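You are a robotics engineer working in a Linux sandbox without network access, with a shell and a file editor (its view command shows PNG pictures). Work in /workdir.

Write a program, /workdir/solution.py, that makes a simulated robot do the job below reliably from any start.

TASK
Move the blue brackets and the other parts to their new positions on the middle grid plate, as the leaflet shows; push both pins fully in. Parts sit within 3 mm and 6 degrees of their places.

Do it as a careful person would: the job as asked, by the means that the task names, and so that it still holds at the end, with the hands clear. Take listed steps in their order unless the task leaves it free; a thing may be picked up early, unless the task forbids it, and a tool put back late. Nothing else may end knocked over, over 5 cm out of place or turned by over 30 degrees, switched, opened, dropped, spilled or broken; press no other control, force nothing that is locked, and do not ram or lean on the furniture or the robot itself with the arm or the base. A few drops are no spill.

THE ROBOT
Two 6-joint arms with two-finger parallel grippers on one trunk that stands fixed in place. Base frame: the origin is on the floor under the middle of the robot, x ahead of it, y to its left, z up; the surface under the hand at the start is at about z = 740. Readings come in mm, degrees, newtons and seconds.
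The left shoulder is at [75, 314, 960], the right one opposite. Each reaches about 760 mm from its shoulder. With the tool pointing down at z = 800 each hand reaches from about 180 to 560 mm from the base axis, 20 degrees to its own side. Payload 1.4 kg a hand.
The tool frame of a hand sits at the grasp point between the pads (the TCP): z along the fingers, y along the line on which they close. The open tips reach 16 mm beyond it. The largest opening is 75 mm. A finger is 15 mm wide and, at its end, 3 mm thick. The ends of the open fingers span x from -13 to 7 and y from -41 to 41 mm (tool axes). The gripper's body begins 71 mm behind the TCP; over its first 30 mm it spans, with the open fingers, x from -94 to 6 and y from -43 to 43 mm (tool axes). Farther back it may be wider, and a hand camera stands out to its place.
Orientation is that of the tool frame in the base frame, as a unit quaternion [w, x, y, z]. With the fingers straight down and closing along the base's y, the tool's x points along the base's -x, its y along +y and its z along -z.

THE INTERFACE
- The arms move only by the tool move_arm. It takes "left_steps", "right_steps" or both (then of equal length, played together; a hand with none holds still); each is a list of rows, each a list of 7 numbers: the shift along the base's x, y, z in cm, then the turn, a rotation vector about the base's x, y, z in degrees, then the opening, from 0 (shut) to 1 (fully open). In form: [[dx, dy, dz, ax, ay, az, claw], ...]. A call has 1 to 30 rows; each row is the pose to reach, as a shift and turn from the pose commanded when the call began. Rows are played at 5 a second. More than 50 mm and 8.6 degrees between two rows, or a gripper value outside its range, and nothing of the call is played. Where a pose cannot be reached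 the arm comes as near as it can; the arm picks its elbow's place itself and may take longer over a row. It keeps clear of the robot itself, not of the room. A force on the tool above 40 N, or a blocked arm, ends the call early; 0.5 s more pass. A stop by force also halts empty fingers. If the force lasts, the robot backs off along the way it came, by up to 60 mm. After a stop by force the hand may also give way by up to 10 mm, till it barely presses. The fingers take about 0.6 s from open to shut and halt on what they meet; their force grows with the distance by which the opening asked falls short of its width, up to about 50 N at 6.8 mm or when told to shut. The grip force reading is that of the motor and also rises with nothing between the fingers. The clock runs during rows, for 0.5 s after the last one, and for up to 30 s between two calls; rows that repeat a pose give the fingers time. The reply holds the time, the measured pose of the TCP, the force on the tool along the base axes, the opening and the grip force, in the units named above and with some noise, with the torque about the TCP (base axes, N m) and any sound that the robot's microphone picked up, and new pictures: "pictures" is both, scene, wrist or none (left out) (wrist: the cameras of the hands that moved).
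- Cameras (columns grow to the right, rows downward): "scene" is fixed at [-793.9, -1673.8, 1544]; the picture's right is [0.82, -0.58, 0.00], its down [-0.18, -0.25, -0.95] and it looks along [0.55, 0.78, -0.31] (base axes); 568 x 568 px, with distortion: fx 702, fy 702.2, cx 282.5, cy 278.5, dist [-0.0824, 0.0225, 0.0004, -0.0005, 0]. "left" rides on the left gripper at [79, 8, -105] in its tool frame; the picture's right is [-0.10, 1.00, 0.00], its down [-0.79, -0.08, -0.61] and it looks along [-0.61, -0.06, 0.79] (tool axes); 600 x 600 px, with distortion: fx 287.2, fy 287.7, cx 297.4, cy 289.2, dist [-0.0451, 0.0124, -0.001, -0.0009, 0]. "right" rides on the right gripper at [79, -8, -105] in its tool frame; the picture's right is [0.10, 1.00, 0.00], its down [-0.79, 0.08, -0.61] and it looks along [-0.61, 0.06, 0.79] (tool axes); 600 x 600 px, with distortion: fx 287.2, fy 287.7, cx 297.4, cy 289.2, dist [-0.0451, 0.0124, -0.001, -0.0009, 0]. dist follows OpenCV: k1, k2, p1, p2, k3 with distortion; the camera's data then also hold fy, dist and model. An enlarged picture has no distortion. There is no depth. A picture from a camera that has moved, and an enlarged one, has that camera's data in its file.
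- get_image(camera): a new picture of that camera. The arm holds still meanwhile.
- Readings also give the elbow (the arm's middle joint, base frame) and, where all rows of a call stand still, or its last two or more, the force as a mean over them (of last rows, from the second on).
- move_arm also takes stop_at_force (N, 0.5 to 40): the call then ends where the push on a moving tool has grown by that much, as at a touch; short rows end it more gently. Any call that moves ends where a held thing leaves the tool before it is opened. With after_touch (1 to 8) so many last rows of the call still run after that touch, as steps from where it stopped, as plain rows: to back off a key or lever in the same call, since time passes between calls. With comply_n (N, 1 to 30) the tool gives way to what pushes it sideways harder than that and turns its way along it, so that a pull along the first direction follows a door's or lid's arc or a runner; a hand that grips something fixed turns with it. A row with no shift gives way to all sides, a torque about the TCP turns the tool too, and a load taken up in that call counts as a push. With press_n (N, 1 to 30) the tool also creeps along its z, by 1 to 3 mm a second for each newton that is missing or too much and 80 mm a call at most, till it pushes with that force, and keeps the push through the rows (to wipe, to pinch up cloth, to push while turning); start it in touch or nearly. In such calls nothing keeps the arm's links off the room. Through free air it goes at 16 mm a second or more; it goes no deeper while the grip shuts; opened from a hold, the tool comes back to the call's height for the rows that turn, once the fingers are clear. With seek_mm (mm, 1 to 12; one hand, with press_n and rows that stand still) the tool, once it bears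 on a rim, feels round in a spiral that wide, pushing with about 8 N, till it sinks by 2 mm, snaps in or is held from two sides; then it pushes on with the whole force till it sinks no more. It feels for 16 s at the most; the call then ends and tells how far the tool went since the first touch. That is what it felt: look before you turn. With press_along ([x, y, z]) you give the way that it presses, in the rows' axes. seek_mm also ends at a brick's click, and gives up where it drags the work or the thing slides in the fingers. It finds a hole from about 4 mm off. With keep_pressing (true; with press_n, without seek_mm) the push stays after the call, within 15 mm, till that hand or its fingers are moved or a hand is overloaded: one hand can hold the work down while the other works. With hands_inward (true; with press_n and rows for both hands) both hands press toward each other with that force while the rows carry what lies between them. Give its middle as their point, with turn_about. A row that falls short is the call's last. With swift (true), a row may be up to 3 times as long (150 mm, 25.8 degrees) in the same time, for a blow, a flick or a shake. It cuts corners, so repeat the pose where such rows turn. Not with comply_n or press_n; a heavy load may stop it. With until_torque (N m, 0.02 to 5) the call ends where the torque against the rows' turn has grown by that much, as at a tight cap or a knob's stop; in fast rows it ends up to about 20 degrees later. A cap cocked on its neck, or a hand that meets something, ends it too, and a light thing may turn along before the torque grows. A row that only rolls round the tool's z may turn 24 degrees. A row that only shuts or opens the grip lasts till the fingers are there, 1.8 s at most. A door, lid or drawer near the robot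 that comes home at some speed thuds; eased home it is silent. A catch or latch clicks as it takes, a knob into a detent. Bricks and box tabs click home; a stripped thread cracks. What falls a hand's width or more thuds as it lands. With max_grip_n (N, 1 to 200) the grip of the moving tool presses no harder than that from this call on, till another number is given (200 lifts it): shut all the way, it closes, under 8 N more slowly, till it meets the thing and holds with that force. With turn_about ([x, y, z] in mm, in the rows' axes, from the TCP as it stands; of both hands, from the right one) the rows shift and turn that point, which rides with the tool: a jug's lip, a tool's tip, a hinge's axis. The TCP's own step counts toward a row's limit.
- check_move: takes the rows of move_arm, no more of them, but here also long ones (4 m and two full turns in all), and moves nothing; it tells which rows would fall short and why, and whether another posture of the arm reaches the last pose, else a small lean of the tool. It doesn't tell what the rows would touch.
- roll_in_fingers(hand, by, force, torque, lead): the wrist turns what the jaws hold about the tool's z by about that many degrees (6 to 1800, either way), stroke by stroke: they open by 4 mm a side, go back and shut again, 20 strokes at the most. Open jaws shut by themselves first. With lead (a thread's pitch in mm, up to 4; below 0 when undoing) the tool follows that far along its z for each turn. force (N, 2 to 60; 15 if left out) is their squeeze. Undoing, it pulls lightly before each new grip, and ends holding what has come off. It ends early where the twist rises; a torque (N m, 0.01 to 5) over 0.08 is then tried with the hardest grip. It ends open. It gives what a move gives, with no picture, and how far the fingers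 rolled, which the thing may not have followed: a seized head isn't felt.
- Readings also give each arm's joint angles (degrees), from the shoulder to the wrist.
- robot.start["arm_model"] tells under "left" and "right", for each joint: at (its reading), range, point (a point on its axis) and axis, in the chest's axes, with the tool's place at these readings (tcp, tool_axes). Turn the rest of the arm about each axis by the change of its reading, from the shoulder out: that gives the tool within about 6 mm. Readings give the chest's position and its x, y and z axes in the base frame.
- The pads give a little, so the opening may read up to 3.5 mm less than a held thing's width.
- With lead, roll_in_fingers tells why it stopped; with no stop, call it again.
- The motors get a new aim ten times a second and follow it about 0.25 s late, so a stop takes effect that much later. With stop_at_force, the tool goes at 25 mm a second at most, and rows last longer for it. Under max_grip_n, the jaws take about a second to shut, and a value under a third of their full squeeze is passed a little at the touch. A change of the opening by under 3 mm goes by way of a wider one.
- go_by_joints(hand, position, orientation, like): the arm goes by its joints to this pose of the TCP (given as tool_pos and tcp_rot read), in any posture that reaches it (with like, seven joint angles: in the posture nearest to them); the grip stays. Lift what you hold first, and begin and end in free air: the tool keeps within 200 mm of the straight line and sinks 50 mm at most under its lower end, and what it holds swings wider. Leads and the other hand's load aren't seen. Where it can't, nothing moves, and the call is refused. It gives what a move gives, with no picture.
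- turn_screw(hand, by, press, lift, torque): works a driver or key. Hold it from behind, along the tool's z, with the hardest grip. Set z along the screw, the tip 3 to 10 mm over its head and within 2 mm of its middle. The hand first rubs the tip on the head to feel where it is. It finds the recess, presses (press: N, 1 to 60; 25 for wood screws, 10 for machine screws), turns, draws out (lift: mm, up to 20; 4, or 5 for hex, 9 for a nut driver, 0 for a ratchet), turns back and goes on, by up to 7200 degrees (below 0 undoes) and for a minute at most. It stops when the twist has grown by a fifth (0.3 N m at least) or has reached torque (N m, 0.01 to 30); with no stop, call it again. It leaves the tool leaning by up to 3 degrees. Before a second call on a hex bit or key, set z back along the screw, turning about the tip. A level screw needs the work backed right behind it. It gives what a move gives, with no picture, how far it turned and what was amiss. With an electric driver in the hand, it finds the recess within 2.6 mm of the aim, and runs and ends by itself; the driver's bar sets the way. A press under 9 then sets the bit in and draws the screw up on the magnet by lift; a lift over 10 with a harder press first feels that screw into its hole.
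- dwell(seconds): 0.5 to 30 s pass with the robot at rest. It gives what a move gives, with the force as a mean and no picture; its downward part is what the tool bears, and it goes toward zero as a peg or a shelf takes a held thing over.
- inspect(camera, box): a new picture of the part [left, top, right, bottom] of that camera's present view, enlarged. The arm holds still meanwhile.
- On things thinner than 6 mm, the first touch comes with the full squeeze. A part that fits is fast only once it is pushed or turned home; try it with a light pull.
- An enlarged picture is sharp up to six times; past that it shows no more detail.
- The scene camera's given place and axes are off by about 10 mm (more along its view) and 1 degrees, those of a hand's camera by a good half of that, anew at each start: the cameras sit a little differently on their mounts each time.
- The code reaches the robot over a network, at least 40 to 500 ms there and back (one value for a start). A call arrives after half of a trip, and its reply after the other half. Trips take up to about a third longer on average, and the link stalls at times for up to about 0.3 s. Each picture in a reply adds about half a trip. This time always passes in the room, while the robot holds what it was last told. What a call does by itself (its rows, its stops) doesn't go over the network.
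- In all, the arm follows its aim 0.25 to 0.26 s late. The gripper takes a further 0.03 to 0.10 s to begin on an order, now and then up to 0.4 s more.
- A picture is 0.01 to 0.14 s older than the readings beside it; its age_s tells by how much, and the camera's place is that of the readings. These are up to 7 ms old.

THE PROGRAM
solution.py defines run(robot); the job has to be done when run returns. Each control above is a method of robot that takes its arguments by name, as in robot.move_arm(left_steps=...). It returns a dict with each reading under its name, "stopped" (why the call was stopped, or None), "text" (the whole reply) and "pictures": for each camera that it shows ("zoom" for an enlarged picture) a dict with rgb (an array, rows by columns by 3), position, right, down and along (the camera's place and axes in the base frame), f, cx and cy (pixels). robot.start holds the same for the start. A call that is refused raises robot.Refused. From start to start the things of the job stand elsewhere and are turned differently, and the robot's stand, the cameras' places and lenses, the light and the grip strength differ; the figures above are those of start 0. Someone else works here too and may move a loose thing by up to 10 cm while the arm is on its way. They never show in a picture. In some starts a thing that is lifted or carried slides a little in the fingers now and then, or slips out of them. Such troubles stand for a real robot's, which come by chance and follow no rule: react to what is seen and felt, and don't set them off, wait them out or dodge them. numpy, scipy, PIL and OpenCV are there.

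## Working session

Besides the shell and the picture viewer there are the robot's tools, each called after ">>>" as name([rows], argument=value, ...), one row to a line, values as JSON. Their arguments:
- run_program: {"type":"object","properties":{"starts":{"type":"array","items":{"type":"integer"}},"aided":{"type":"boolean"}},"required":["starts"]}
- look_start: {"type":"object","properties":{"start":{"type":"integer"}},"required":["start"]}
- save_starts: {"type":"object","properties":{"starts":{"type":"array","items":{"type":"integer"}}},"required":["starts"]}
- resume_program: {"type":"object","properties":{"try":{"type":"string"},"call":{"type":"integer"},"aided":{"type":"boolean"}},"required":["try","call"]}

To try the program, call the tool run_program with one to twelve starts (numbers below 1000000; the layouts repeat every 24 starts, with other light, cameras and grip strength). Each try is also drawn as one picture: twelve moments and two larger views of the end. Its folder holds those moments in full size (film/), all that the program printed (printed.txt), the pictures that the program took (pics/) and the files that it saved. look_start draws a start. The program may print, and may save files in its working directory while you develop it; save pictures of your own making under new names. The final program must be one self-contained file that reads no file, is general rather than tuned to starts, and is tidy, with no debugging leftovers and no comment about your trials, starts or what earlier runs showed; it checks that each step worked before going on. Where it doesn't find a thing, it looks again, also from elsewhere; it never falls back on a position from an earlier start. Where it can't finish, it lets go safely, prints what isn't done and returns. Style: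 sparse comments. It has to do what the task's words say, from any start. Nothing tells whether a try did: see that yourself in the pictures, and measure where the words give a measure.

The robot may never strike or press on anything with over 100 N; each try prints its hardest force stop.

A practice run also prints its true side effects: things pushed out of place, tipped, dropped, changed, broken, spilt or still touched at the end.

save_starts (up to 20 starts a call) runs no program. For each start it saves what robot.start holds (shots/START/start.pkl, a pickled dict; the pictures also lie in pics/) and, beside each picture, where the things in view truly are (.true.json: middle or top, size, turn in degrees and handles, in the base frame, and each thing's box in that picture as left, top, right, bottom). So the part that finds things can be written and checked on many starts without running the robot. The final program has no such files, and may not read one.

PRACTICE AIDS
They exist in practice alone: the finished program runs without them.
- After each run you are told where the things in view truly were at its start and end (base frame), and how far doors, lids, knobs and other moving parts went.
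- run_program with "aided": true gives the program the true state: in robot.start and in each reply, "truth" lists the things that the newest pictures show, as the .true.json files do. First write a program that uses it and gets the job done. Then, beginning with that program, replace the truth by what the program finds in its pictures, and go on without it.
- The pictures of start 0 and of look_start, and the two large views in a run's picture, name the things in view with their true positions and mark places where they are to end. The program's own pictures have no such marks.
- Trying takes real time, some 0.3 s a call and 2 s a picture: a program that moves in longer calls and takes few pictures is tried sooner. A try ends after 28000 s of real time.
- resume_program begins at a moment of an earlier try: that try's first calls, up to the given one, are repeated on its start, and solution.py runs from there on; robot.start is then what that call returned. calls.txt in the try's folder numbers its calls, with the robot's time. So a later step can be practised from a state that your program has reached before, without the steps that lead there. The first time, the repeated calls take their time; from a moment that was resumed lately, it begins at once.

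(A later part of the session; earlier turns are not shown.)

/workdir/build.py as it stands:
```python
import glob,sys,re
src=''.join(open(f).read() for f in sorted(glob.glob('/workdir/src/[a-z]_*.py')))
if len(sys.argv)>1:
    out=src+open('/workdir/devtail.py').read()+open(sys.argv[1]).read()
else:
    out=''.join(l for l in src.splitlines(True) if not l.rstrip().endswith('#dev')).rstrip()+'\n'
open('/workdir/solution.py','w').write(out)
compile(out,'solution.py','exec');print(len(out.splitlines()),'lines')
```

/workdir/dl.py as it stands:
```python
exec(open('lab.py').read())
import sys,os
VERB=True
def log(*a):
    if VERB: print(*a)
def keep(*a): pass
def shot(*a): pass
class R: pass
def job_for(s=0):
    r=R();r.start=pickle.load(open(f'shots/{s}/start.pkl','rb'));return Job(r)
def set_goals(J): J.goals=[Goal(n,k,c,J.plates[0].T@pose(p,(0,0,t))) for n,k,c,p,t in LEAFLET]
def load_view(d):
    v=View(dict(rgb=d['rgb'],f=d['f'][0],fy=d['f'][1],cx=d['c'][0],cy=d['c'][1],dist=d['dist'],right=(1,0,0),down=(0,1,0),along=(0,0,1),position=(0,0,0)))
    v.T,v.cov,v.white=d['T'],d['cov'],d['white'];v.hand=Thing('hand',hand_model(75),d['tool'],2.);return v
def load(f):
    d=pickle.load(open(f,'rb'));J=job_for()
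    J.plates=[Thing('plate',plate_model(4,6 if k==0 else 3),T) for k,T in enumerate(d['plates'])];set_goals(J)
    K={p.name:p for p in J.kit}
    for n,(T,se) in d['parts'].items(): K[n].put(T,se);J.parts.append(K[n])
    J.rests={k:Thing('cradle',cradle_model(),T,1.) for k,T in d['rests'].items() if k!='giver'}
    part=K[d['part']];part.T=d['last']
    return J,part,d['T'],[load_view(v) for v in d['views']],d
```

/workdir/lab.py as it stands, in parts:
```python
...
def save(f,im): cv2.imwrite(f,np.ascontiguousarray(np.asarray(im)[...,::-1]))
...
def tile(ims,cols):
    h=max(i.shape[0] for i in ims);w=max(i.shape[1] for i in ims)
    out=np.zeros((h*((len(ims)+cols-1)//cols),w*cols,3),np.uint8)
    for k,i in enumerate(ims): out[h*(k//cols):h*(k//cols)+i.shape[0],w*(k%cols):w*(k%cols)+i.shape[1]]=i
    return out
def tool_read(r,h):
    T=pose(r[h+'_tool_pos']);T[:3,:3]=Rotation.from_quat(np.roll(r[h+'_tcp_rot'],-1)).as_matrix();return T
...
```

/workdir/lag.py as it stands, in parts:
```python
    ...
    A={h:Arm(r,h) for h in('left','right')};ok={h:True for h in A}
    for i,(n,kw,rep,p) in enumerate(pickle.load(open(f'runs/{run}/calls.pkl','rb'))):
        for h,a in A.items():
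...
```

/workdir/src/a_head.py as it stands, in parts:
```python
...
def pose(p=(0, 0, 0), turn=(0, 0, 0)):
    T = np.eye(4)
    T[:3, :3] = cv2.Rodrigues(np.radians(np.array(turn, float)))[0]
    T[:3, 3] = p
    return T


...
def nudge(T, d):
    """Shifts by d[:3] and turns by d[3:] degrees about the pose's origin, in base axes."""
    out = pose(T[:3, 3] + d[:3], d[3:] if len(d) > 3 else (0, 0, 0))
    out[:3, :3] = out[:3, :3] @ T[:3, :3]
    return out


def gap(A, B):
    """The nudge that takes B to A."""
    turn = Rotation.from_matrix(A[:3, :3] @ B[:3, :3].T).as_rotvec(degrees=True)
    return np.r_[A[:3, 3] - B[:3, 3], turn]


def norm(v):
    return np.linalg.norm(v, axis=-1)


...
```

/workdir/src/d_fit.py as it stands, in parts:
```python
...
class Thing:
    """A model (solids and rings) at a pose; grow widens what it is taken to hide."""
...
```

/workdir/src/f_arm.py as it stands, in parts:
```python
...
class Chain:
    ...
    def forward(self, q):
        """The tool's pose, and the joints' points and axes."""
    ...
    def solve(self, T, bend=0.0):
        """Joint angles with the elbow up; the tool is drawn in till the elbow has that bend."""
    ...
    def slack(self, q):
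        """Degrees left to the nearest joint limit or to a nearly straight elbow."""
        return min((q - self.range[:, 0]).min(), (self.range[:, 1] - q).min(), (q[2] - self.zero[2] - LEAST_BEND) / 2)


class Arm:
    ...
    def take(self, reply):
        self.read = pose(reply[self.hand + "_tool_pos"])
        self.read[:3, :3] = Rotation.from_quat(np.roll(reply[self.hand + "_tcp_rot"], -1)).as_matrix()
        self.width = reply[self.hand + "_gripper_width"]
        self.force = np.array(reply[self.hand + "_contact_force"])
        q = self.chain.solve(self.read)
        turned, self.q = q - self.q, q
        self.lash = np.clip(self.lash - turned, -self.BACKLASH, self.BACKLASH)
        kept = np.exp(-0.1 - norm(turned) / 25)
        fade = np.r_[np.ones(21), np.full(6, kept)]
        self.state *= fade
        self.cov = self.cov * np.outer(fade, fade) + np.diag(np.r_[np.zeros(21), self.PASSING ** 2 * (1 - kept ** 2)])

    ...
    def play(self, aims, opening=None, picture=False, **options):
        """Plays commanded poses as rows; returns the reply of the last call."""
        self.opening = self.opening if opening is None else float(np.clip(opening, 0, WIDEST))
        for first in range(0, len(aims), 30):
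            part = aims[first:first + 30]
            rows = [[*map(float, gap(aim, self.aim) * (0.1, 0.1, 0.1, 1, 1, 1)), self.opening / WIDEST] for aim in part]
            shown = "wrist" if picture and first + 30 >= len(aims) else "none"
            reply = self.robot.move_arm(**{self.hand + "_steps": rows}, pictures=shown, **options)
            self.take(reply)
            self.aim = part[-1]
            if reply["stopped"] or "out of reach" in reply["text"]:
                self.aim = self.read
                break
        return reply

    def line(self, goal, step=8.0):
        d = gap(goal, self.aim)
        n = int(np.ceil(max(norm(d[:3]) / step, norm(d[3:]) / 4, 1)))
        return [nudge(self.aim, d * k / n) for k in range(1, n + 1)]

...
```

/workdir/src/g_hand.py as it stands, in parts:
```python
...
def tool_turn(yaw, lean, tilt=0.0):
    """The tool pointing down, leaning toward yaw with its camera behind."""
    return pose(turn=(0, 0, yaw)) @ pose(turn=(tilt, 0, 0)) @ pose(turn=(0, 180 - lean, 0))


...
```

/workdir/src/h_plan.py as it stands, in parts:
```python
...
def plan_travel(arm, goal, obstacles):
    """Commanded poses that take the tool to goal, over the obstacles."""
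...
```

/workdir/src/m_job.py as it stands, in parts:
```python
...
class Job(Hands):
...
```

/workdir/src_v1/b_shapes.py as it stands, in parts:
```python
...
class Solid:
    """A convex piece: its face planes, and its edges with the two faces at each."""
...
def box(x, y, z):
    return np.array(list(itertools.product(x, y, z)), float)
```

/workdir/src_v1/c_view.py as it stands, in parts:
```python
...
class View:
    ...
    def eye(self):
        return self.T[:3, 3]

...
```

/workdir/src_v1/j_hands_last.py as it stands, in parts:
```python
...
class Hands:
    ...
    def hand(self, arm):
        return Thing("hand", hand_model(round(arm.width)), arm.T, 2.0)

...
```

```bash
cd /workdir && cp -r src src_v2 && grep -v "   look\|   held\|   off\|guess" runs/014_start13/log.txt | cut -c1-200 | head -130
```

```text
cal left 0.95 [-7.   1.9  2.1  0.  -0.2 -0.3]
cal right 0.93 [ 0.5 -2.2  3.5  0.2  0.1  0.2]
cal right 0.96 [-0.1  0.  -0.1 -0.   0.   0. ]
plate grey 0.1 [519.7  30.1 760. ] [520.9  32.6 760. ] 291 0.97
cal right 0.98 [ 0.   0.3 -0.   0.1 -0.   0.1]
cal left 0.97 [-0.   0.1 -0.   0.  -0.   0. ]
cal left 0.98 [-0.  -0.1 -0.1 -0.   0.  -0. ]
plate black 0.29 [ 557.5 -221.4  760. ] [ 558.6 -222.4  760. ] 168 0.77
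plate black 0.54 [561.6 288.1 760. ] [563.9 287.8 760. ] 168 0.8
   [kept 0 views]
seated yellow riser 0.39 [613.  237.2 760. ] 84 0.99
   [kept 1 views]
seated red riser 0.21 [ 633.3 -248.6  760. ] 94 1.0
   [kept 2 views]
seated first bracket 0.25 [ 509.1 -172.3  760. ] 164 0.82
   [kept 3 views]
seated second bracket 0.27 [488.3 263.6 760. ] 169 0.78
   [kept 4 views]
seated third bracket 0.3 [614.1 337.2 760. ] 137 0.84
   [kept 5 views]
seated first pillar 0.14 [ 483.1 -272.1  760. ] 42 0.93
   [kept 6 views]
seated second pillar 0.19 [ 533.1 -272.6  760. ] 41 0.88
   [kept 7 views]
sightings link [(0.07, array([ 572.8, -363.8,  767.8])), (0.27, array([ 562.3, -351.1,  783.9])), (0.71, array([ 557.5, -346.6,  755.8])), (0.82, array([389.5, 264.7, 835.9]))]
   [kept 8 study]
   [kept 9 views]
sightings strip [(0.14, array([622.1, 452.7, 740.8])), (0.18, array([622.4, 441.6, 741.4])), (0.43, array([609. , 440.2, 753. ])), (0.79, array([ 496.3, -187.8,  820.5]))]
   [kept 10 study]
   [kept 11 views]
sightings first pin [(0.06, array([382. , 349.5, 769.8])), (0.07, array([377.1, 302.7, 769.2])), (0.5, array([384.4, 347.9, 769.2])), (0.57, array([397.1, 296.4, 769.5]))]
   [kept 12 study]
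   [kept 13 views]
sightings second pin [(0.07, array([377.1, 302.7, 769.2])), (0.57, array([397.1, 296.4, 769.5])), (0.58, array([ 374.9, -567.4,  781.5])), (0.71, array([ 471.2, -253.1,  779.4]))]
   [kept 14 study]
yellow riser -> yellow riser left c1.5 w28 at[-12.    0.   13.8] from [613.  237.2 760. ] z[ 0.6 -0.  -0.8] tilt0 to [545.5 -17.3 760. ] call 33
   there 161 1.0 [-0.2 -0.1  0.2  0.1 -0.1 -0.1] [shot 5]
   at grasp [-0.5  0.5  0.1 -0.  -0.1 -0.2] [-0.2  0.1  1.4]
   shut [ 0.   0.3 -0.5 -0.  -0.2 -0.2] [-1.9 -0.4  3.5] 27.5 for 28
   confirm yellow riser 298 1.0 [ 0.3  0.   0.4 -0.1 -0.4  0.2]
   [kept 15 confirm] [shot 11]
red riser -> red riser right c5.7 w28 at[ 0.   0.8 15.8] from [ 633.3 -248.6  760. ] z[ 0.2  0.3 -0.9] tilt-14 to [445.6 -16.3 760. ] call 46
   there 179 0.91 [ 0.1  0.1 -0.1  0.2 -0.3  0. ] [shot 12]
   at grasp [-0.4  0.7  0.2  0.1  0.4  0.2] [-5.3  0.3  0.6]
   shut [-2.9  0.7  0.3  0.3  0.6 -0.3] [-4.8  0.6  5.7] 28.5 for 28
   confirm red riser 296 1.0 [ 0.2  0.   0.4  0.  -0.4  0. ]
   [kept 16 confirm] [shot 20]
red riser -> red riser left c0.2 w28 at[ 0.   0.  12.9] from [445.6 -16.3 760. ] z[-0.  -0.3 -0.9] tilt0 to [547.  132.7 760. ] call 63
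   there 180 0.93 [ 0.  -0.3 -0.3 -0.2  0.  -0.1] [shot 21]
   at grasp [ 0.3 -0.4 -1.  -0.1  0.1 -0.2] [-3.   1.9  0.2]
   shut [ 0.3 -0.7 -1.  -0.1  0.1 -0.3] [0.3 0.1 1. ] 27.8 for 28
   confirm red riser 298 1.0 [ 0.3  0.4  0.1  0.  -0.3  0. ]
   [kept 17 confirm] [shot 27]
first bracket -> first bracket right c1.7 w28 at[ 0.   0.  15.8] from [ 509.1 -172.3  760. ] z[ 0.7 -0.  -0.7] tilt0 to [545.5 -17.3 780. ] call 79
   there 216 0.98 [-0.3  0.1  0.1 -0.  -0.   0. ] [shot 28]
   at grasp [ 0.2  0.6 -1.4  0.2 -0.2 -0.1] [ 1.2  0.4 -1. ]
   shut [ 0.2  0.6 -1.3  0.1 -0.2  0. ] [ 0.2  1.1 -0.5] 27.7 for 28
   confirm first bracket 432 0.98 [-0.1  0.2  0.3 -0.2  0.2  0.1]
   [kept 18 confirm] [shot 34]
second bracket -> second bracket left c0.2 w28 at[ 0.   0.  13.6] from [488.3 263.6 760. ] z[-0.  -0.1 -1. ] tilt0 to [547.  132.7 780. ] call 95
   there 211 0.94 [-0.  -0.1 -0.1 -0.1 -0.1  0. ] [shot 35]
   at grasp [-0.1 -0.2 -0.   0.1  0.3  0.1] [-3.5 -0.1  0.6]
   shut [ 0.1 -1.4  0.1 -0.3  0.2  0.1] [-2.5  0.7  1.1] 27.8 for 28
   confirm second bracket 433 0.99 [ 0.3  0.4 -0.   0.   0.3 -0. ]
   [kept 19 confirm] [shot 43]
link -> link right c3.0 w12 at[-24.    0.   17.8] from [ 570.6 -365.3  739.8] z[ 0.8  0.1 -0.6] tilt-0 to [546.3  57.7 789. ] call 112
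   there 238 0.92 [-0.2 -0.3  0.2 -0.2 -0.3 -0.1] [shot 44]
   at grasp [ 0.7  0.2  0.2 -0.1 -0.5  0.1] [0.  0.2 1.5]
   shut [ 1.  -0.1  0.3 -0.1 -0.5  0. ] [-1.  -0.3  0.5] 11.7 for 12
   again 4.517145497836399 4.10239615412695
   again 2.8534379800347316 10.82491779782174
   again 6.288710478558446 9.571738627127615
   again 4.168914083700413 1.574781785067671
TROUBLE the link won't go into its seat 164
sightings link []
   [kept 20 views]
sightings link [(0.09, array([ 333.2, -142.6,  770.8])), (0.1, array([ 335.9, -157.6,  761.2])), (0.63, array([466.8, -19.3, 797.5])), (0.67, array([455. ,  98.5, 819.6]))]
   [kept 21 study]
link -> link left c1.3 w12 at[ 0.   0.  17.8] from [ 335.7 -144.1  740.3] z[ 0.5 -0.4 -0.8] tilt3 to [546.3  57.7 789. ] call 178
   there 259 0.97 [-0.6  0.9 -0.2 -0.3 -0.3 -0.2] [shot 88]
   at grasp [-0.2 -2.4  0.6 -0.3 -0.  -0.2] [-1.2  3.   1.3]
   shut [-0.1 -2.6  1.  -0.4  0.1 -0.2] [-1.4  2.1  0.1] 11.8 for 12
   confirm link 205 0.99 [ 0.2  0.3  0.1  0.  -0.6 -0. ]
   [kept 22 confirm] [shot 96]
second pin -> first pin left c0.2 w16 at[-12.5   0.    2.9] from [376.6 300.  761. ] z[ 0.6 -0.1 -0.8] tilt-0 to [531.6 -17.2 802. ] call 197
   there 83 0.93 [ 0.6 -0.  -0.9  0.  -0.7 -0.2] [shot 97]
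   at grasp [ 0.2 -0.9  0.5  0.1 -0.5 -0.4] [0.4 0.6 1.2]
   shut [ 0.1 -0.9  0.4  0.1 -0.5 -0.4] [0.1 0.  0.3] 14.5 for 16
   pushed [-22.   -0.7  -0.1   0.1  -0.   -0. ] lag [ 1.  -0.4 -1. ] [-1.9  1.1  0.9]
   pushed [-6.9 -0.7  0.6 -0.3 -0.9  0.7] lag [-1.2  0.  -1.4] [-4.5  2.9 -0.1]
   pushed [ 0.5 -0.1  0.   0.8  1.4 -0.6] lag [ 5.8 -1.  -1. ] [-7.   1.8  5. ]
   pushed [ 0.8  0.1 -0.5  0.6  1.2 -0.7] lag [10.4 -1.7 -0.3] [-10.3   1.2   8.1]
   confirm second pin 90 0.98 [ 0.7  0.2 -0.1 -0.  -0.5 -0. ]
   [kept 23 confirm] [shot 106]
first pin -> second pin left c0.2 w16 at[-12.5   0.    2.9] from [381.7 347.9 761.3] z[ 0.6  0.  -0.8] tilt4 to [533.  132.8 802. ] call 219
   there 84 0.98 [ 0.3 -0.4 -1.  -0.1 -0.8  0.6] [shot 107]
   at grasp [ 2.3  1.   0.7  0.3 -0.8  0.1] [-0.3  0.4  7.1]
   shut [ 1.5  0.1  0.3 -0.  -0.4  0.2] [-1.4 -0.4  2.4] 14.7 for 16
   pushed [-21.1  -0.8  -0.8   0.1   0.1   0. ] lag [ 1.5 -0.  -0.2] [-1.9  0.2  0.8]
   pushed [-6.9 -1.1  1.2  0.  -0.6  0.2] lag [-0.6  0.9 -1.5] [-2.4  1.   0.1]
   pushed [-1.  -0.1 -1.4  0.3  1.9 -0.2] lag [7.9 0.4 0.4] [-8.1  1.   5.8]
   pushed [-1.  -0.  -1.7  0.3  2.2 -0.5] lag [14.8 -0.1  2.5] [-9.6  0.  12.8]
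   confirm first pin 106 1.0 [ 0.4  0.1 -0.2  0.   0.1 -0.1]
   [kept 24 confirm] [shot 118]
third bracket -> third bracket left c0.6 w28 at[ 0.   0.  15.4] from [614.1 337.2 760. ] z[ 0.5 -0.  -0.9] tilt0 to [469.8 -91.6 760. ] call 246
   there 205 0.96 [-0.2  0.   0.2  0.   0.  -0. ] [shot 119]
   at grasp [ 0.1  0.1 -0.1  0.  -0.  -0.2] [1.1 0.5 0. ]
   shut [ 0.2  0.4 -1.1  0.1 -0.2 -0.2] [3.5 0.5 3. ] 27.7 for 28
   confirm third bracket 409 1.0 [ 0.2 -0.3  0.3 -0.1  0.2 -0.3]
   [kept 25 confirm] [shot 125]
first pillar -> first pillar right c0.6 w20 at[ 0.   0.  11.9] from [ 483.1 -272.1  760. ] z[ 0.5 -0.  -0.9] tilt0 to [446.8 108.6 760. ] call 259
   there 71 1.0 [-0.1 -0.   0.1 -0.1  0.  -0. ] [shot 126]
   at grasp [-0.5  0.4  0.8 -0.1 -0.   0. ] [0.1 0.6 1.2]
   shut [-0.4  0.4  0.8 -0.1 -0.   0. ] [-1.2  0.2  2.4] 18.7 for 20
   confirm first pillar 150 0.97 [-0.1  0.4  0.2  0.   0.2 -0. ]
   [kept 26 confirm] [shot 132]
second pillar -> second pillar right c0.1 w20 at[ 0.  0. 11.] from [ 533.1 -272.6  760. ] z[ 0.3 -0.  -1. ] tilt0 to [445.8   8.7 760. ] call 274
   there 73 0.93 [-0.1 -0.   0.2 -0.   0.2 -0. ] [shot 133]
   at grasp [-0.3 -0.5 -0.4  0.2  0.  -0.1] [0.7 1.1 0.7]
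   shut [-0.2 -0.6 -1.   0.2 -0.  -0. ] [0.  0.3 2.4] 18.8 for 20
   confirm second pillar 148 0.99 [0.  0.  0.2 0.1 0.1 0. ]
   [kept 27 confirm] [shot 141]
strip -> strip left c0.6 w50 at[0.  0.  2.4] from [611.7 439.2 752.1] z[ 0.5  0.2 -0.9] tilt0 to [446.3  58.7 778.2] call 290
   there 258 0.99 [ 0.2 -0.2 -0.2 -0.1 -0.1 -0.2] [shot 142]
   at grasp [-0.2 -0.3 -0.3  0.2  0.   0.1] [ 0.1 -0.8  0.2]
   shut [ 0.6 -0.  -0.2  0.3  0.1 -0.2] [-0.1 -0.7  1. ] 49.4 for 50
   confirm strip 315 0.96 [-0.1  0.2 -0.2 -0.   0.2 -0.3]
   [kept 28 confirm] [shot 148]
```

```bash
cd /workdir && awk '/^link -> link right/,/TROUBLE/' runs/014_start13/log.txt | grep -v "   look" | cut -c1-150 | sed 's/  */ /g' | paste - - | cut -c1-230 | head -44; echo; awk '/^link -> link/,/confirm link/' runs/014_start14/log.txt | grep -v "   look" | sed 's/  */ /g' | cut -c1-130; grep -A9 "study\]" runs/014_start13/log.txt | grep guess | sed 's/  */ /g' | head -32
```

```text
link -> link right c3.0 w12 at[-24. 0. 17.8] from [ 570.6 -365.3 739.8] z[ 0.8 0.1 -0.6] tilt-0 to [546.3 57.7 789. ] call 112	 there 238 0.92 [-0.2 -0.3 0.2 -0.2 -0.3 -0.1] [shot 44]
 at grasp [ 0.7 0.2 0.2 -0.1 -0.5 0.1] [0. 0.2 1.5]	 shut [ 1. -0.1 0.3 -0.1 -0.5 0. ] [-1. -0.3 0.5] 11.7 for 12
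 held link 137 0.99 [-0.1 -0.4 -0.9 0.1 0.2 0.5] w 11.7 F [-0.6 0.3 -3.4] [shot 45]	 held link 136 0.95 [-2.3 0.5 -1.1 -0.3 0.1 -0.2] w 11.7 F [-1.5 -1.2 -0.5] [shot 46]
 off [-1.4 -5. 39.3 -1.8 0.4 -0.4] None lag [0.9 2.9 1.9]	 held link 134 1.0 [ 0.5 0. 0.1 -0.1 0.5 0. ] w 11.7 F [-3.7 -2.2 -0.1] [shot 47]
 off [ 0.1 0.2 28.9 -0.7 -0.1 0.4] None lag [0.2 2.8 3. ]	 held link 135 0.99 [-0. 0.1 0.1 -0.1 0. 0.1] w 11.7 F [ 5.1 2. -2.3] [shot 48]
 off [-1. 1.5 20.3 0. -0.1 0.4] None lag [-0. 2.5 5.6]	 held link 133 1.0 [-0. -0. 0. 0. -0. -0.] w 11.7 F [-3.8 -1.4 -0.6] [shot 49]
 off [-0.8 1.1 16.3 0.1 0. 0.1] None lag [0.8 1.8 1.8]	 held link 85 1.0 [-1.1 -0.3 3.6 0.3 1.2 -0.1] w 11.7 F [-1.8 0.2 0.5] [shot 50]
 off [ 0.9 4.1 6.8 -0.7 -0.3 -0.2] None lag [0.2 1.1 0.8]	 held link 36 1.0 [-0. 0.1 0.2 0.2 0.2 -0.3] w 11.7 F [0.2 0.4 1.6] [shot 51]
 off [ 1. 3.8 4.2 0.7 -0.4 0.2] None lag [-0.8 -1.9 -3.6]	 held link 48 0.98 [-0.3 0.2 0.7 0.9 -0. -0.5] w 11.7 F [ 0.1 -0.6 5.3] [shot 52]
 off [ 1.3 5. 2.6 1.6 -1.5 0. ] None lag [-1.7 -5.8 -7.5]	 held link 33 1.0 [ 0.4 0.1 -0.2 0.2 -0.1 -0.2] w 11.7 F [-4.8 -1. 4.7] [shot 53]
 off [ 1.3 4.2 2.4 1.3 -0.6 0.2] None lag [ -3.1 -9.1 -11.7]	 again 4.517145497836399 4.10239615412695
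 held link 108 0.95 [ 0.5 -0.1 -0.1 -0.3 0.3 0.7] w 11.7 F [ 3.4 1.2 -1.7] [shot 54]	 off [ 0.4 -4.8 27.4 -1.4 0.8 -0.5] None lag [0.3 2.4 4.7]
 held link 111 0.94 [ 0.4 -0.6 -0.4 0.4 0.2 -1. ] w 11.7 F [-1.8 -1.1 -1.1] [shot 55]	 off [ 1.3 -2.4 30.1 -0.3 -0.9 0.1] None lag [0.3 3.5 5.6]
 held link 109 0.97 [-0. 1. 0.4 -0.5 0.1 0.3] w 11.7 F [-4.9 -1.8 -2.5] [shot 56]	 off [ 1.8 1.1 35.9 0.1 -0.1 0.2] None lag [-1.7 2.3 1.1]
 held link 122 0.98 [ 1.2 0.3 1.9 0.5 1.9 -0.5] w 11.7 F [ 1.3 0.5 -1.5] [shot 57]	 off [-1.6 0.2 23.5 -2. -0.5 0. ] None lag [-0.9 2.4 4.9]
 held link 140 0.99 [-2.3 -0.2 -0.1 0.2 -3.8 0.1] w 11.7 F [ 5.6 2.2 -1.5] [shot 58]	 off [-1.3 4.1 26.4 3.6 -0.4 0. ] None lag [-0.9 2.9 5.8]
 held link 117 0.94 [ 1.2 -0.4 1.7 0.3 1.9 0.5] w 11.7 F [-5.1 -1.7 -1.5] [shot 59]	 off [ 0.9 -0.7 26.7 -0.9 0.9 -0.9] None lag [0.6 2.2 0.1]
 held link 78 0.97 [-0.1 -0.7 -3. -0. 0.2 0.4] w 11.7 F [-0.3 -0.4 0.6] [shot 60]	 off [ 1.3 -2.2 18.4 -0.9 0.6 -0.5] None lag [-0.5 2.2 1.7]
 held link 56 0.91 [-0.4 -0.5 -0.9 -0.1 -0.8 0.9] w 11.7 F [ 3.9 1.5 -2.2] [shot 61]	 off [ 1.6 -1.9 8.9 0.2 0.7 -0.6] None lag [-1.2 2.8 3.7]
 held link 49 1.0 [ 0.4 0.1 0.5 -0.4 0.6 0.4] w 11.7 F [-4.4 -2.6 0. ] [shot 62]	 off [ 1.3 -0. 2.7 -0.2 0.4 -0.1] None lag [-2.4 2.6 0.9]
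 held link 29 1.0 [ 0.2 0. 0.1 0.2 -1.4 0.1] w 11.7 F [-2.9 -1.3 4.3] [shot 63]	 off [ 1.5 2.3 1.7 2.3 -0.2 -0.2] None lag [-3.6 1.1 -2.1]
 held link 52 0.98 [-0.4 0. -6.4 -0.9 -1.3 -0.1] w 11.7 F [-2.9 -2.9 2.4] [shot 64]	 off [ 1.5 -1.2 7.1 2.8 -0.4 0.9] None lag [-4.9 -1.9 -6.2]
 again 2.8534379800347316 10.82491779782174	 held link 146 0.95 [ 1.4 1.7 2.2 -1.2 1. -0.6] w 11.7 F [-0.3 -0.9 -2.9] [shot 65]
 off [-4. -0.1 27.1 -0.9 0.2 2.2] None lag [-1.9 2.4 5.5]	 held link 92 1.0 [ 1. -1.2 1.1 -0. 1.2 1.5] w 11.7 F [ 4.4 1.7 -1.6] [shot 66]
 off [-2. 0.2 28.7 -1.7 2. -0.9] None lag [0.3 2.5 5.5]	 held link 128 0.91 [ 0.1 0.4 -0.2 0.3 2.1 -0.8] w 11.7 F [ 5.7 2.2 -2. ] [shot 67]
 off [-2.1 1.2 29.7 -2.4 -0.8 -0.2] None lag [0.9 2.1 5.9]	 held link 130 0.95 [ 0.7 -0.1 -0. 0.3 -0.3 -0.5] w 11.7 F [ 1.2 0.4 -1.1] [shot 68]
 off [ 0.9 0. 35.8 0.5 -1.2 0.4] None lag [0.4 2. 1.8]	 held link 111 0.95 [-0.2 -0.2 0.8 0.6 -0.9 -1. ] w 11.7 F [-3.2 -1.1 -1.5] [shot 69]
 off [ 0.5 1. 24.5 1.4 -1.5 0.1] None lag [0.6 1.9 1.9]	 held link 82 0.98 [ 0.6 0.2 0.2 0.1 0.6 -0.3] w 11.7 F [-5.2 -1.1 -0.9] [shot 70]
 off [ 1.1 0.6 17.8 -0.2 0.3 0.1] None lag [-0.2 0.5 0.5]	 held link 122 0.84 [-0.8 -0.2 -0.7 -0.8 -1. 1.8] w 11.7 F [-2.4 -1.4 -2. ] [shot 71]
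 off [-0.4 -1. 5.9 0.7 1.5 -0.5] None lag [0.2 1. 4.2]	 held link 103 0.98 [-0.7 0. 1.1 -0.1 0.9 -0.3] w 11.7 F [ 2.3 1.2 -0.4] [shot 72]
 off [-0.5 1.2 1.1 -0.5 0.5 0. ] None lag [1.1 0.5 1.2]	 held link 116 1.0 [-1. -0. 0.9 0.3 -0.4 -0.4] w 11.7 F [3.9 0.7 3.3] [shot 73]
 off [ 0.2 4.1 1.4 0.7 -0.8 0.2] None lag [ 0.2 -0.8 -2.2]	 held link 24 0.96 [-1.1 0.1 1.1 0.1 -0.3 0. ] w 11.7 F [-3.7 -0.8 2.8] [shot 74]
 off [ 0.3 5.9 2. 1.4 -0.6 0.3] None lag [-0.9 -3.2 -5.3]	 held link 82 1.0 [-0.6 0.6 -0.7 -0.5 -2.8 -0.3] w 11.7 F [-5.5 0.7 2. ] [shot 75]
 off [-0.6 6. 4.2 4.1 -0.3 1.2] None lag [-1.7 -7.3 -9. ]	 again 6.288710478558446 9.571738627127615
 held link 98 1.0 [-0.2 -0.2 -1. 0.9 1.5 -0.3] w 11.7 F [-4.6 -1.9 -1.3] [shot 76]	 off [ 1.4 -4.1 34.3 -1.8 -0.6 -0.7] None lag [1. 0.5 1. ]
 held link 102 0.91 [ 0.4 -0.6 0.6 0.5 0.7 0.5] w 11.7 F [-5.2 -1.9 -0.7] [shot 77]	 off [ 1.1 -0.7 28.4 -1.5 -0. -0.8] None lag [0.3 1.8 2.1]
 held link 137 0.96 [-2.4 0.4 -2.2 -0.6 -3.3 -0. ] w 11.7 F [ 3.7 2.1 -1.9] [shot 78]	 off [-0.4 1.3 30.7 3.3 0.3 0.3] None lag [-0.8 2.3 5.9]
 held link 99 0.95 [ 1.9 -0.4 1.7 0.7 2.6 -0.1] w 11.7 F [-5. -2.1 -1.3] [shot 79]	 off [ 1.7 -0.1 34.4 -1.8 -0.4 -0.3] None lag [-0.1 0. 0.4]
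 held link 82 0.98 [ 0.8 -0.4 0.7 0.4 1.1 0. ] w 11.7 F [ 0.6 0.7 -0.9] [shot 80]	 off [ 1.2 -0.4 18.7 -1.9 -0.9 -0.5] None lag [-1.9 1.8 3.1]
 held link 99 0.96 [-0.5 0.6 -0.6 -0.9 -0.8 0.2] w 11.7 F [-3.5 -1.4 -0.9] [shot 81]	 off [-0.9 -0.6 16. 0.9 0.6 0.5] None lag [-1.9 2.5 0.9]
 held link 54 0.96 [ 0.1 -0.2 0.2 0.3 0.2 -0. ] w 11.7 F [ 0.3 -0.3 -1. ] [shot 82]	 off [ 0.6 -1.2 8. 0.4 0.3 -0.1] None lag [-1.5 1.7 0.9]
 held link 49 1.0 [-0.3 -0. -0.2 -0.5 -0.3 0.6] w 11.7 F [-6. -4.3 1.7] [shot 83]	 off [0.7 1.6 5.9 1.1 0.6 0.1] None lag [-1.9 0.3 -3.5]
 held link 40 1.0 [ 1. 0.1 1.3 0.4 0.4 -0.6] w 11.7 F [ 5.3 -0.8 4.6] [shot 84]	 off [ 0.8 3.6 1.8 1.1 -0.5 0.3] None lag [-2.6 -2.6 -7.5]
 held link 42 0.95 [ 0.3 0.1 0.4 0.3 0.4 -0.6] w 11.7 F [-4.1 -4.2 4.6] [shot 85]	 off [ 1. 3.9 1.1 0.7 -1.3 0.4] None lag [ -3.5 -5.7 -11. ]

link -> link right c3.0 w12 at[-24. 0. 17.8] from [ 544.1 -388.8 739.5] z[ 0.7 0.3 -0.6] tilt-1 to [543.4 62.5 789. ] call 133
 there 243 0.99 [-0.3 -0.2 0.4 0.7 0.6 -0.2] [shot 44]
 at grasp [-0. 0.7 -0.4 -0.1 0.2 0.1] [0.2 0. 0.9]
 shut [ 0.6 0.2 -0.8 -0.1 -0. 0.1] [-1.7 1. 1.2] 11.7 for 12
 held link 153 1.0 [-0.3 -0.1 -0. 0.5 -0.1 -0.1] w 11.7 F [ 0.1 0.3 -2.7] [shot 45]
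 held link 156 0.99 [ 1.1 -0.1 -1.1 -0.2 0.2 -0.1] w 11.7 F [-5.4 -2.9 -1.8] [shot 46]
 off [ 1.7 -5.8 39.8 -1.4 -0.1 -0.2] None lag [-1. 2.6 1.2]
 held link 160 0.97 [-0.5 -1. -0.3 0.7 -0.5 0.7] w 11.7 F [-1.2 -0.2 -1.1] [shot 47]
 off [ 0.6 -1.9 28. 0.1 -0.1 -0.7] None lag [-0.9 4.4 4. ]
 held link 158 1.0 [-0.6 0.4 1. -0.3 0.2 -0.2] w 11.7 F [-5.9 -2.8 -1.1] [shot 48]
 off [ 0.9 1.3 33.7 -0.1 -0.1 -0.2] None lag [-1.5 3.8 1.6]
 held link 152 1.0 [-0. 0.6 0.4 -0.2 0.2 -0.6] w 11.7 F [ 4.1 1.5 -1.1] [shot 49]
 off [-2.1 1.9 21.1 -0.1 -0.3 0.8] None lag [-1. 3.2 3.4]
 held link 151 1.0 [ 0.1 0.1 -0. 0.2 0. -0.3] w 11.7 F [ 2.9 -0.5 -0.9] [shot 50]
 off [-1.7 2.1 14. 0. -0.4 0.7] None lag [-0.5 2.2 2. ]
 held link 152 0.98 [ 0.7 -0.1 -1. -0.2 -0.2 0.2] w 11.7 F [-2.7 -0.5 -1.3] [shot 51]
 off [-0.9 -1.2 6.5 0.2 0.4 -0.1] None lag [0.5 2.3 1.1]
 held link 99 1.0 [-0.8 0. 1. 0.4 0.1 -0.6] w 11.7 F [1.7 0.8 2. ] [shot 52]
 off [ 1.1 1.2 0.3 0.2 -0.3 -0.2] None lag [ 0.3 1.1 -1.2]
 confirm link 210 1.0 [ 0.8 0.6 0.2 -0.1 -0.6 -0.1]
 guess 0.13 [ 570.6 -365.3 739.8] [-0. 0. 1.] 332 0.99 618
 guess 0.43 [ 570.6 -365.3 739.7] [-0. 0. 1.] 327 0.98 617
 guess 0.63 [ 571.9 -372.1 760.2] [-0.2 1. -0.2] 53 0.54 626
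 guess 0.65 [ 570.3 -365. 765.9] [ 0. -0. -1.] 282 0.91 614
 guess 0.69 [ 571.5 -366.4 770.4] [-0.1 0.7 -0.7] 71 0.56 621
 guess 0.71 [ 572.5 -380.9 749.3] [-0.2 0.9 0.5] 119 0.64 617
 guess 2.54 [ 568.7 -332. 767.7] [ 0.2 -0.6 0.8] -62 0.36 656
 guess 2.54 [ 562.3 -361.9 741.1] [ 0.1 -0.7 0.7] 145 0.72 596 [shot 1]
 guess 0.1 [611.7 439.2 752.1] [-0. -0. 1.] 441 0.99 811
 guess 1.21 [613.8 438.3 746.4] [-0.1 0.2 1. ] 116 0.6 789
 guess 1.26 [612.6 442.3 759. ] [-0.3 0.3 -0.9] -291 0.25 692
 guess 1.65 [620. 433.9 749.3] [ 0. 0.1 -1. ] 65 0.57 655
 guess 1.7 [617.8 439.3 746. ] [-0.3 0.6 0.7] -267 0.41 787
 guess 1.71 [610.5 439.9 758.7] [ 0.6 -0.5 0.6] -541 0.25 722
 guess 1.74 [611.2 440.3 756.9] [-0.3 0.7 0.6] -136 0.34 800
 guess 1.89 [616.6 438.4 744.6] [ 0.3 -0.7 -0.7] -272 0.56 657 [shot 2]
 guess 0.15 [381.7 347.9 761.3] [-0.1 -1. -0.1] 222 0.96 432
 guess 0.68 [402.4 345.7 767.7] [-0.1 -1. 0. ] 67 0.6 434
 guess 0.98 [399.7 345.8 775.8] [ 0.3 0.8 -0.5] 66 0.6 448
 guess 1.02 [380.8 348. 762.2] [-0.6 0.3 0.7] 92 0.66 441
 guess 1.09 [380.9 347.8 765.6] [0.1 0.4 0.9] 95 0.66 447
 guess 1.19 [380.9 348.5 767.6] [ 0.1 0.9 -0.5] 83 0.64 444
 guess 1.3 [405.9 345.9 761.1] [ 0. -0.9 0.5] 38 0.54 430
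 guess 1.34 [402.8 343.4 758.3] [-0.3 -0.8 -0.6] 51 0.57 423 [shot 3]
 guess 0.14 [376.6 300. 761. ] [-0.1 -1. -0.2] 222 0.96 434
 guess 0.68 [397. 297.9 765.3] [-0.1 -1. -0.1] 76 0.63 417
 guess 0.98 [397.1 297.9 768.1] [ 0.3 0.8 -0.5] 52 0.57 435
 guess 1.02 [376. 300.1 761.5] [-0.6 0.3 0.7] 96 0.67 438
 guess 1.09 [375.5 300.8 761.9] [-0. 0.4 0.9] 92 0.67 417
 guess 1.19 [376.2 299.7 763.5] [ 0.2 0.9 -0.5] 120 0.72 443
 guess 1.31 [396.5 297.9 759.3] [ 0. -0.8 0.6] 69 0.66 332
 guess 1.34 [397.3 294.9 756.8] [-0.3 -0.7 -0.6] 56 0.63 306 [shot 4]
```

```bash
cd /workdir && cat > v6.py <<'E'
exec(open('dl.py').read())
ims=[]
for run,s in (('014_start13',13),('014_start14',14)):
    C=pickle.load(open(f'runs/{run}/calls.pkl','rb'));J=job_for(s)
    # the first call's start pose is unknown offline: take the saved start of this layout
    for a in J.arms:
        aim=a.read;qprev=a.q.copy();D=[];qa_prev=a.q.copy()
        for name,kw,r,_ in C:
            rows=kw.get(a.hand+'_steps')
            if name!='move_arm' or not rows: continue
            poses=[nudge(aim,np.array(row[:6])*(10,10,10,1,1,1)) for row in rows];aim=poses[-1]
            qa=a.chain.solve(aim);q=a.chain.solve(tool_read(r,a.hand))
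            D.append(np.r_[qa-q,q-qprev,qa-qa_prev,q,norm(r[a.hand+'_contact_force']),len(rows)]);qprev=q;qa_prev=qa
        D=np.array(D);row=[]
        for j in range(6):
            im=np.full((260,260,3),255,np.uint8);cv2.line(im,(130,0),(130,260),(200,200,200));cv2.line(im,(0,130),(260,130),(200,200,200))
            for d in D:
                x=np.arcsinh(d[6+j]*5)*22;y=d[j]*100
                cv2.circle(im,(int(130+x),int(130-y)),2,(255,0,0) if d[24]>8 else (0,0,200),-1)
            cv2.putText(im,f'{s}{a.hand[0]} J{j}',(5,15),0,.5,(0,0,0));row.append(im)
        ims+=row;np.save(f'lag_{s}_{a.hand}.npy',D)
save('o.png',tile(ims,6))
E
python3 v6.py
```

```text
(no output)
```

View /workdir/o.png

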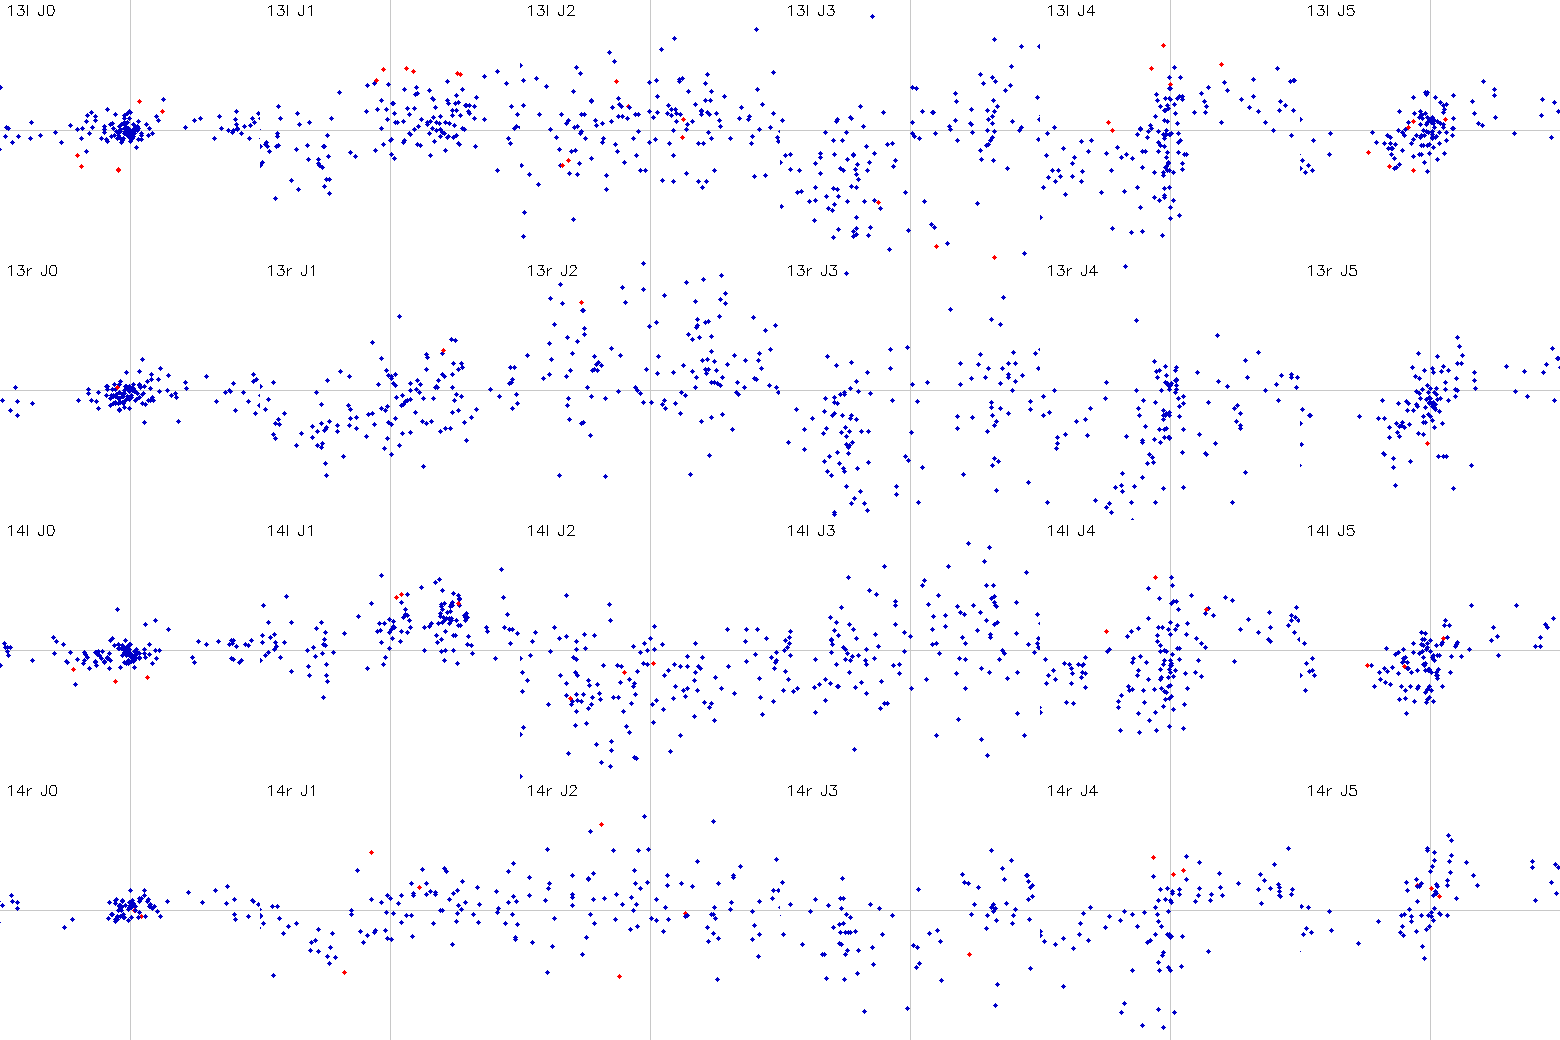

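```bash
cd /workdir && cat > v7.py <<'E'
exec(open('dl.py').read())
for f in ('13_right','13_left','14_right','14_left'):
    D=np.load(f'lag_{f}.npy');ok=(D[:,24]<7.5)&(np.abs(D[:,12:18]).max(1)<8);ok[1:]&=D[:-1,24]<7.5;ok[0]=False
    i=np.nonzero(ok)[0];out=[]
    for j in range(6):
        y=D[i,j];X=np.c_[np.ones(len(i)),D[i-1,j],np.tanh(D[i,12+j]/.3),D[i,12+j],np.tanh(D[i-1,12+j]/.3)]
        c=np.linalg.lstsq(X,y,rcond=None)[0]
        print(f,j,'std',y.std().round(2),'diff',(y-D[i-1,j]).std().round(2),'res',(y-X@c).std().round(2),c)
D=np.load('lag_13_right.npy')
k=np.nonzero((np.abs(D[:,12:18]).max(1)<9))[0]
for i in range(45,72): print(i,'daim',D[i,13:16],'lag',D[i,1:4],'q',D[i,19:22].round(1),D[i,24].round(1),D[i,25])
E
python3 v7.py
```

```text
13_right 0 std 0.09 diff 0.09 res 0.07 [-0.02  0.48  0.12 -0.13 -0.02]
13_right 1 std 0.31 diff 0.39 res 0.24 [-0.14  0.15  0.19  0.02  0.01]
13_right 2 std 0.47 diff 0.62 res 0.44 [ 0.19  0.19  0.16 -0.01 -0.14]
13_right 3 std 0.68 diff 0.75 res 0.58 [-0.09  0.28  0.34 -0.01 -0.09]
13_right 4 std 0.66 diff 0.55 res 0.39 [-0.08  0.65  0.46  0.01 -0.12]
13_right 5 std 0.34 diff 0.29 res 0.19 [-0.07  0.52  0.34 -0.02 -0.03]
13_left 0 std 0.08 diff 0.07 res 0.06 [-0.    0.6   0.01  0.02 -0.01]
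13_left 1 std 0.24 diff 0.24 res 0.18 [-0.05  0.45  0.12  0.01 -0.  ]
13_left 2 std 0.34 diff 0.36 res 0.29 [ 0.03  0.46  0.07  0.01 -0.04]
13_left 3 std 0.51 diff 0.5 res 0.35 [-0.09  0.42  0.34 -0.01 -0.02]
13_left 4 std 0.39 diff 0.2 res 0.14 [-0.01  0.81  0.23  0.01 -0.03]
13_left 5 std 0.18 diff 0.16 res 0.11 [ 0.01  0.45  0.16 -0.04  0.01]
14_right 0 std 0.07 diff 0.08 res 0.06 [0.   0.3  0.06 0.   0.01]
14_right 1 std 0.22 diff 0.28 res 0.14 [-0.09 -0.13  0.2   0.02 -0.01]
14_right 2 std 0.32 diff 0.44 res 0.3 [ 0.08  0.18 -0.16  0.07  0.1 ]
14_right 3 std 0.4 diff 0.48 res 0.35 [-0.15  0.33 -0.21  0.1   0.14]
14_right 4 std 0.41 diff 0.23 res 0.17 [-0.03  0.8   0.1   0.22 -0.09]
14_right 5 std 0.29 diff 0.23 res 0.13 [ 0.04  0.76  0.21  0.14 -0.13]
14_left 0 std 0.1 diff 0.07 res 0.07 [-0.    0.68  0.02  0.04 -0.  ]
14_left 1 std 0.22 diff 0.25 res 0.16 [0.1  0.34 0.07 0.05 0.01]
14_left 2 std 0.36 diff 0.42 res 0.32 [-0.28  0.3   0.16 -0.03 -0.  ]
14_left 3 std 0.42 diff 0.47 res 0.34 [ 0.06  0.35  0.15  0.04 -0.1 ]
14_left 4 std 0.38 diff 0.22 res 0.16 [ 0.    0.76  0.13  0.16 -0.03]
14_left 5 std 0.22 diff 0.18 res 0.12 [-0.04  0.52  0.14  0.06  0.01]
45 daim [ 0.4   2.28 -4.08] lag [-0.08  0.08 -0.66] q [63.6 47.8 40.3] 4.3 5.0
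46 daim [-0.39  2.35 -2.61] lag [-0.24 -0.25 -0.13] q [63.3 50.5 37.2] 5.9 3.0
47 daim [ 0.46  1.2  -1.76] lag [-0.    0.13 -0.79] q [63.6 51.3 36.1] 4.1 5.0
48 daim [ 0.72  0.57 -1.19] lag [ 0.2  -0.32 -0.02] q [64.1 52.3 34.1] 1.9 4.0
49 daim [ 0.15  1.98 -1.84] lag [-0.08  0.88 -0.52] q [64.5 53.1 32.8] 1.7 5.0
50 daim [ 0.32  0.57 -0.1 ] lag [0.31 0.17 1.17] q [64.4 54.4 31. ] 5.3 4.0
51 daim [ 1.84 -3.61  4.37] lag [0.5  0.19 1.95] q [66.1 50.7 34.6] 6.8 4.0
52 daim [-2.89 -4.37  7.26] lag [-0.4  -0.08  0.26] q [64.1 46.7 43.5] 2.7 12.0
53 daim [ 0.09  0.07 -1.62] lag [-0.44  0.35 -0.72] q [64.2 46.3 42.9] 4.0 4.0
54 daim [-1.01  2.11 -2.6 ] lag [-0.35  0.04 -0.62] q [63.1 48.7 40.2] 2.4 3.0
55 daim [ 0.68 -1.39  0.89] lag [-0.31  0.8  -0.85] q [63.8 46.6 41.3] 5.8 2.0
56 daim [-0.52  2.08 -1.55] lag [-0.39  0.12 -0.25] q [63.3 49.3 39.2] 2.0 3.0
57 daim [-0.02  1.23 -2.11] lag [-0.23 -0.27 -0.05] q [63.1 50.9 36.9] 6.2 2.0
58 daim [ 2.68 -6.71  7.  ] lag [ 0.5  -0.85  0.22] q [65.1 44.8 43.6] 5.6 3.0
59 daim [-0.32  2.96 -3.01] lag [-0.33  0.69 -0.81] q [65.6 46.2 41.6] 0.8 4.0
60 daim [-0.3   3.03 -3.52] lag [-0.64  1.14 -1.22] q [65.6 48.8 38.5] 4.7 4.0
61 daim [ 0.43  1.11 -1.52] lag [-0.42  1.1  -0.96] q [65.8 50.  36.7] 5.1 5.0
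62 daim [-0.37  2.28 -2.34] lag [-0.2   0.91 -0.24] q [65.2 52.4 33.7] 5.3 4.0
63 daim [ 1.02 -2.5   3.41] lag [ 0.73 -0.86  2.34] q [65.3 51.7 34.5] 4.8 3.0
64 daim [-2.23 -3.3   5.54] lag [-0.41 -0.29  0.93] q [64.2 47.8 41.5] 3.1 10.0
65 daim [-0.1  -1.16  0.3 ] lag [-0.48 -0.06  0.27] q [64.2 46.4 42.4] 3.1 4.0
66 daim [-2.14  4.11 -4.64] lag [-0.85  0.96 -1.24] q [62.4 49.5 39.3] 5.0 3.0
67 daim [-1.74  4.1  -4.19] lag [-0.33 -0.03 -0.43] q [60.2 54.6 34.3] 6.4 2.0
68 daim [ 0.4   0.43 -1.51] lag [-0.06  0.33 -1.01] q [60.3 54.7 33.4] 1.7 3.0
69 daim [ 1.49 -0.56 -0.15] lag [ 0.37 -0.84  0.27] q [61.3 55.3 31.9] 3.7 5.0
70 daim [ 2.34 -4.01  3.73] lag [-0.5   1.05 -1.01] q [64.6 49.4 36.9] 5.4 4.0
71 daim [-0.29  2.78 -2.94] lag [-0.15 -0.4   0.33] q [63.9 53.6 32.7] 3.4 5.0
```

```bash
cd /workdir && cat > exp2.py <<'E'
def run(robot):
    J = Job(robot); arm = J.arms[1]; rng = np.random.default_rng(1)
    base = pose((546, 35, 870)) @ tool_turn(90, 45)
    base = base if arm.chain.slack(arm.chain.solve(base)) > -2 else pose((546, 20, 850)) @ tool_turn(90, 45)
    print(arm.chain.solve(base))
    arm.play(plan_travel(arm, base, [Thing('x', [Solid(box((400, 700), (-300, 400), (740, 815)))], np.eye(4))]))
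    out = {}
    offs = [np.r_[rng.uniform(-2.5, 2.5, 2), z] for _ in range(5) for z in (10, 2, 1, -8, -16)]
    for name in ('lin3', 'lin1', 'ease6', 'ease12', 'hold6', 'dither', 'force'):
        D = []
        for o in offs:
            goal = nudge(base, o); d = gap(goal, arm.aim); q0 = arm.q.copy(); kw = {}
            def ease(n): return [nudge(arm.aim, d * (1 - np.cos(np.pi * k / n)) / 2) for k in range(1, n + 1)]
            if name == 'lin3': P = arm.line(goal, 3) + [goal]
            if name == 'lin1': P = arm.line(goal, 1) + [goal]
            if name == 'ease6': P = ease(6)
            if name == 'ease12': P = ease(12)
            if name == 'hold6': P = arm.line(goal, 3) + [goal] * 8
            if name == 'force': P = arm.line(goal, 3) + [goal]; kw = dict(stop_at_force=35)
            if name == 'dither':
                q = arm.chain.solve(goal)
                P = arm.line(goal, 3) + [arm.chain.forward(q + a * np.array([.2, -.5, 1, -1, 1, .5]))[0] for a in (.8, -.6, .45, -.3, .2, -.1, 0)]
            arm.play(P, **kw)
            D.append(np.r_[gap(arm.aim, arm.read), arm.chain.solve(arm.aim) - arm.q, arm.q - q0, arm.force])
        out[name] = D = np.array(D)
        np.set_printoptions(precision=2)
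        print(name, 'std', D[:, :6].std(0), 'diff', np.diff(D[:, :3], axis=0).std(0), 'q', D[:, 6:12].std(0))
    pickle.dump(out, open('lag.pkl', 'wb'))
E
python3 build.py exp2.py
```

```text
1763 lines
```

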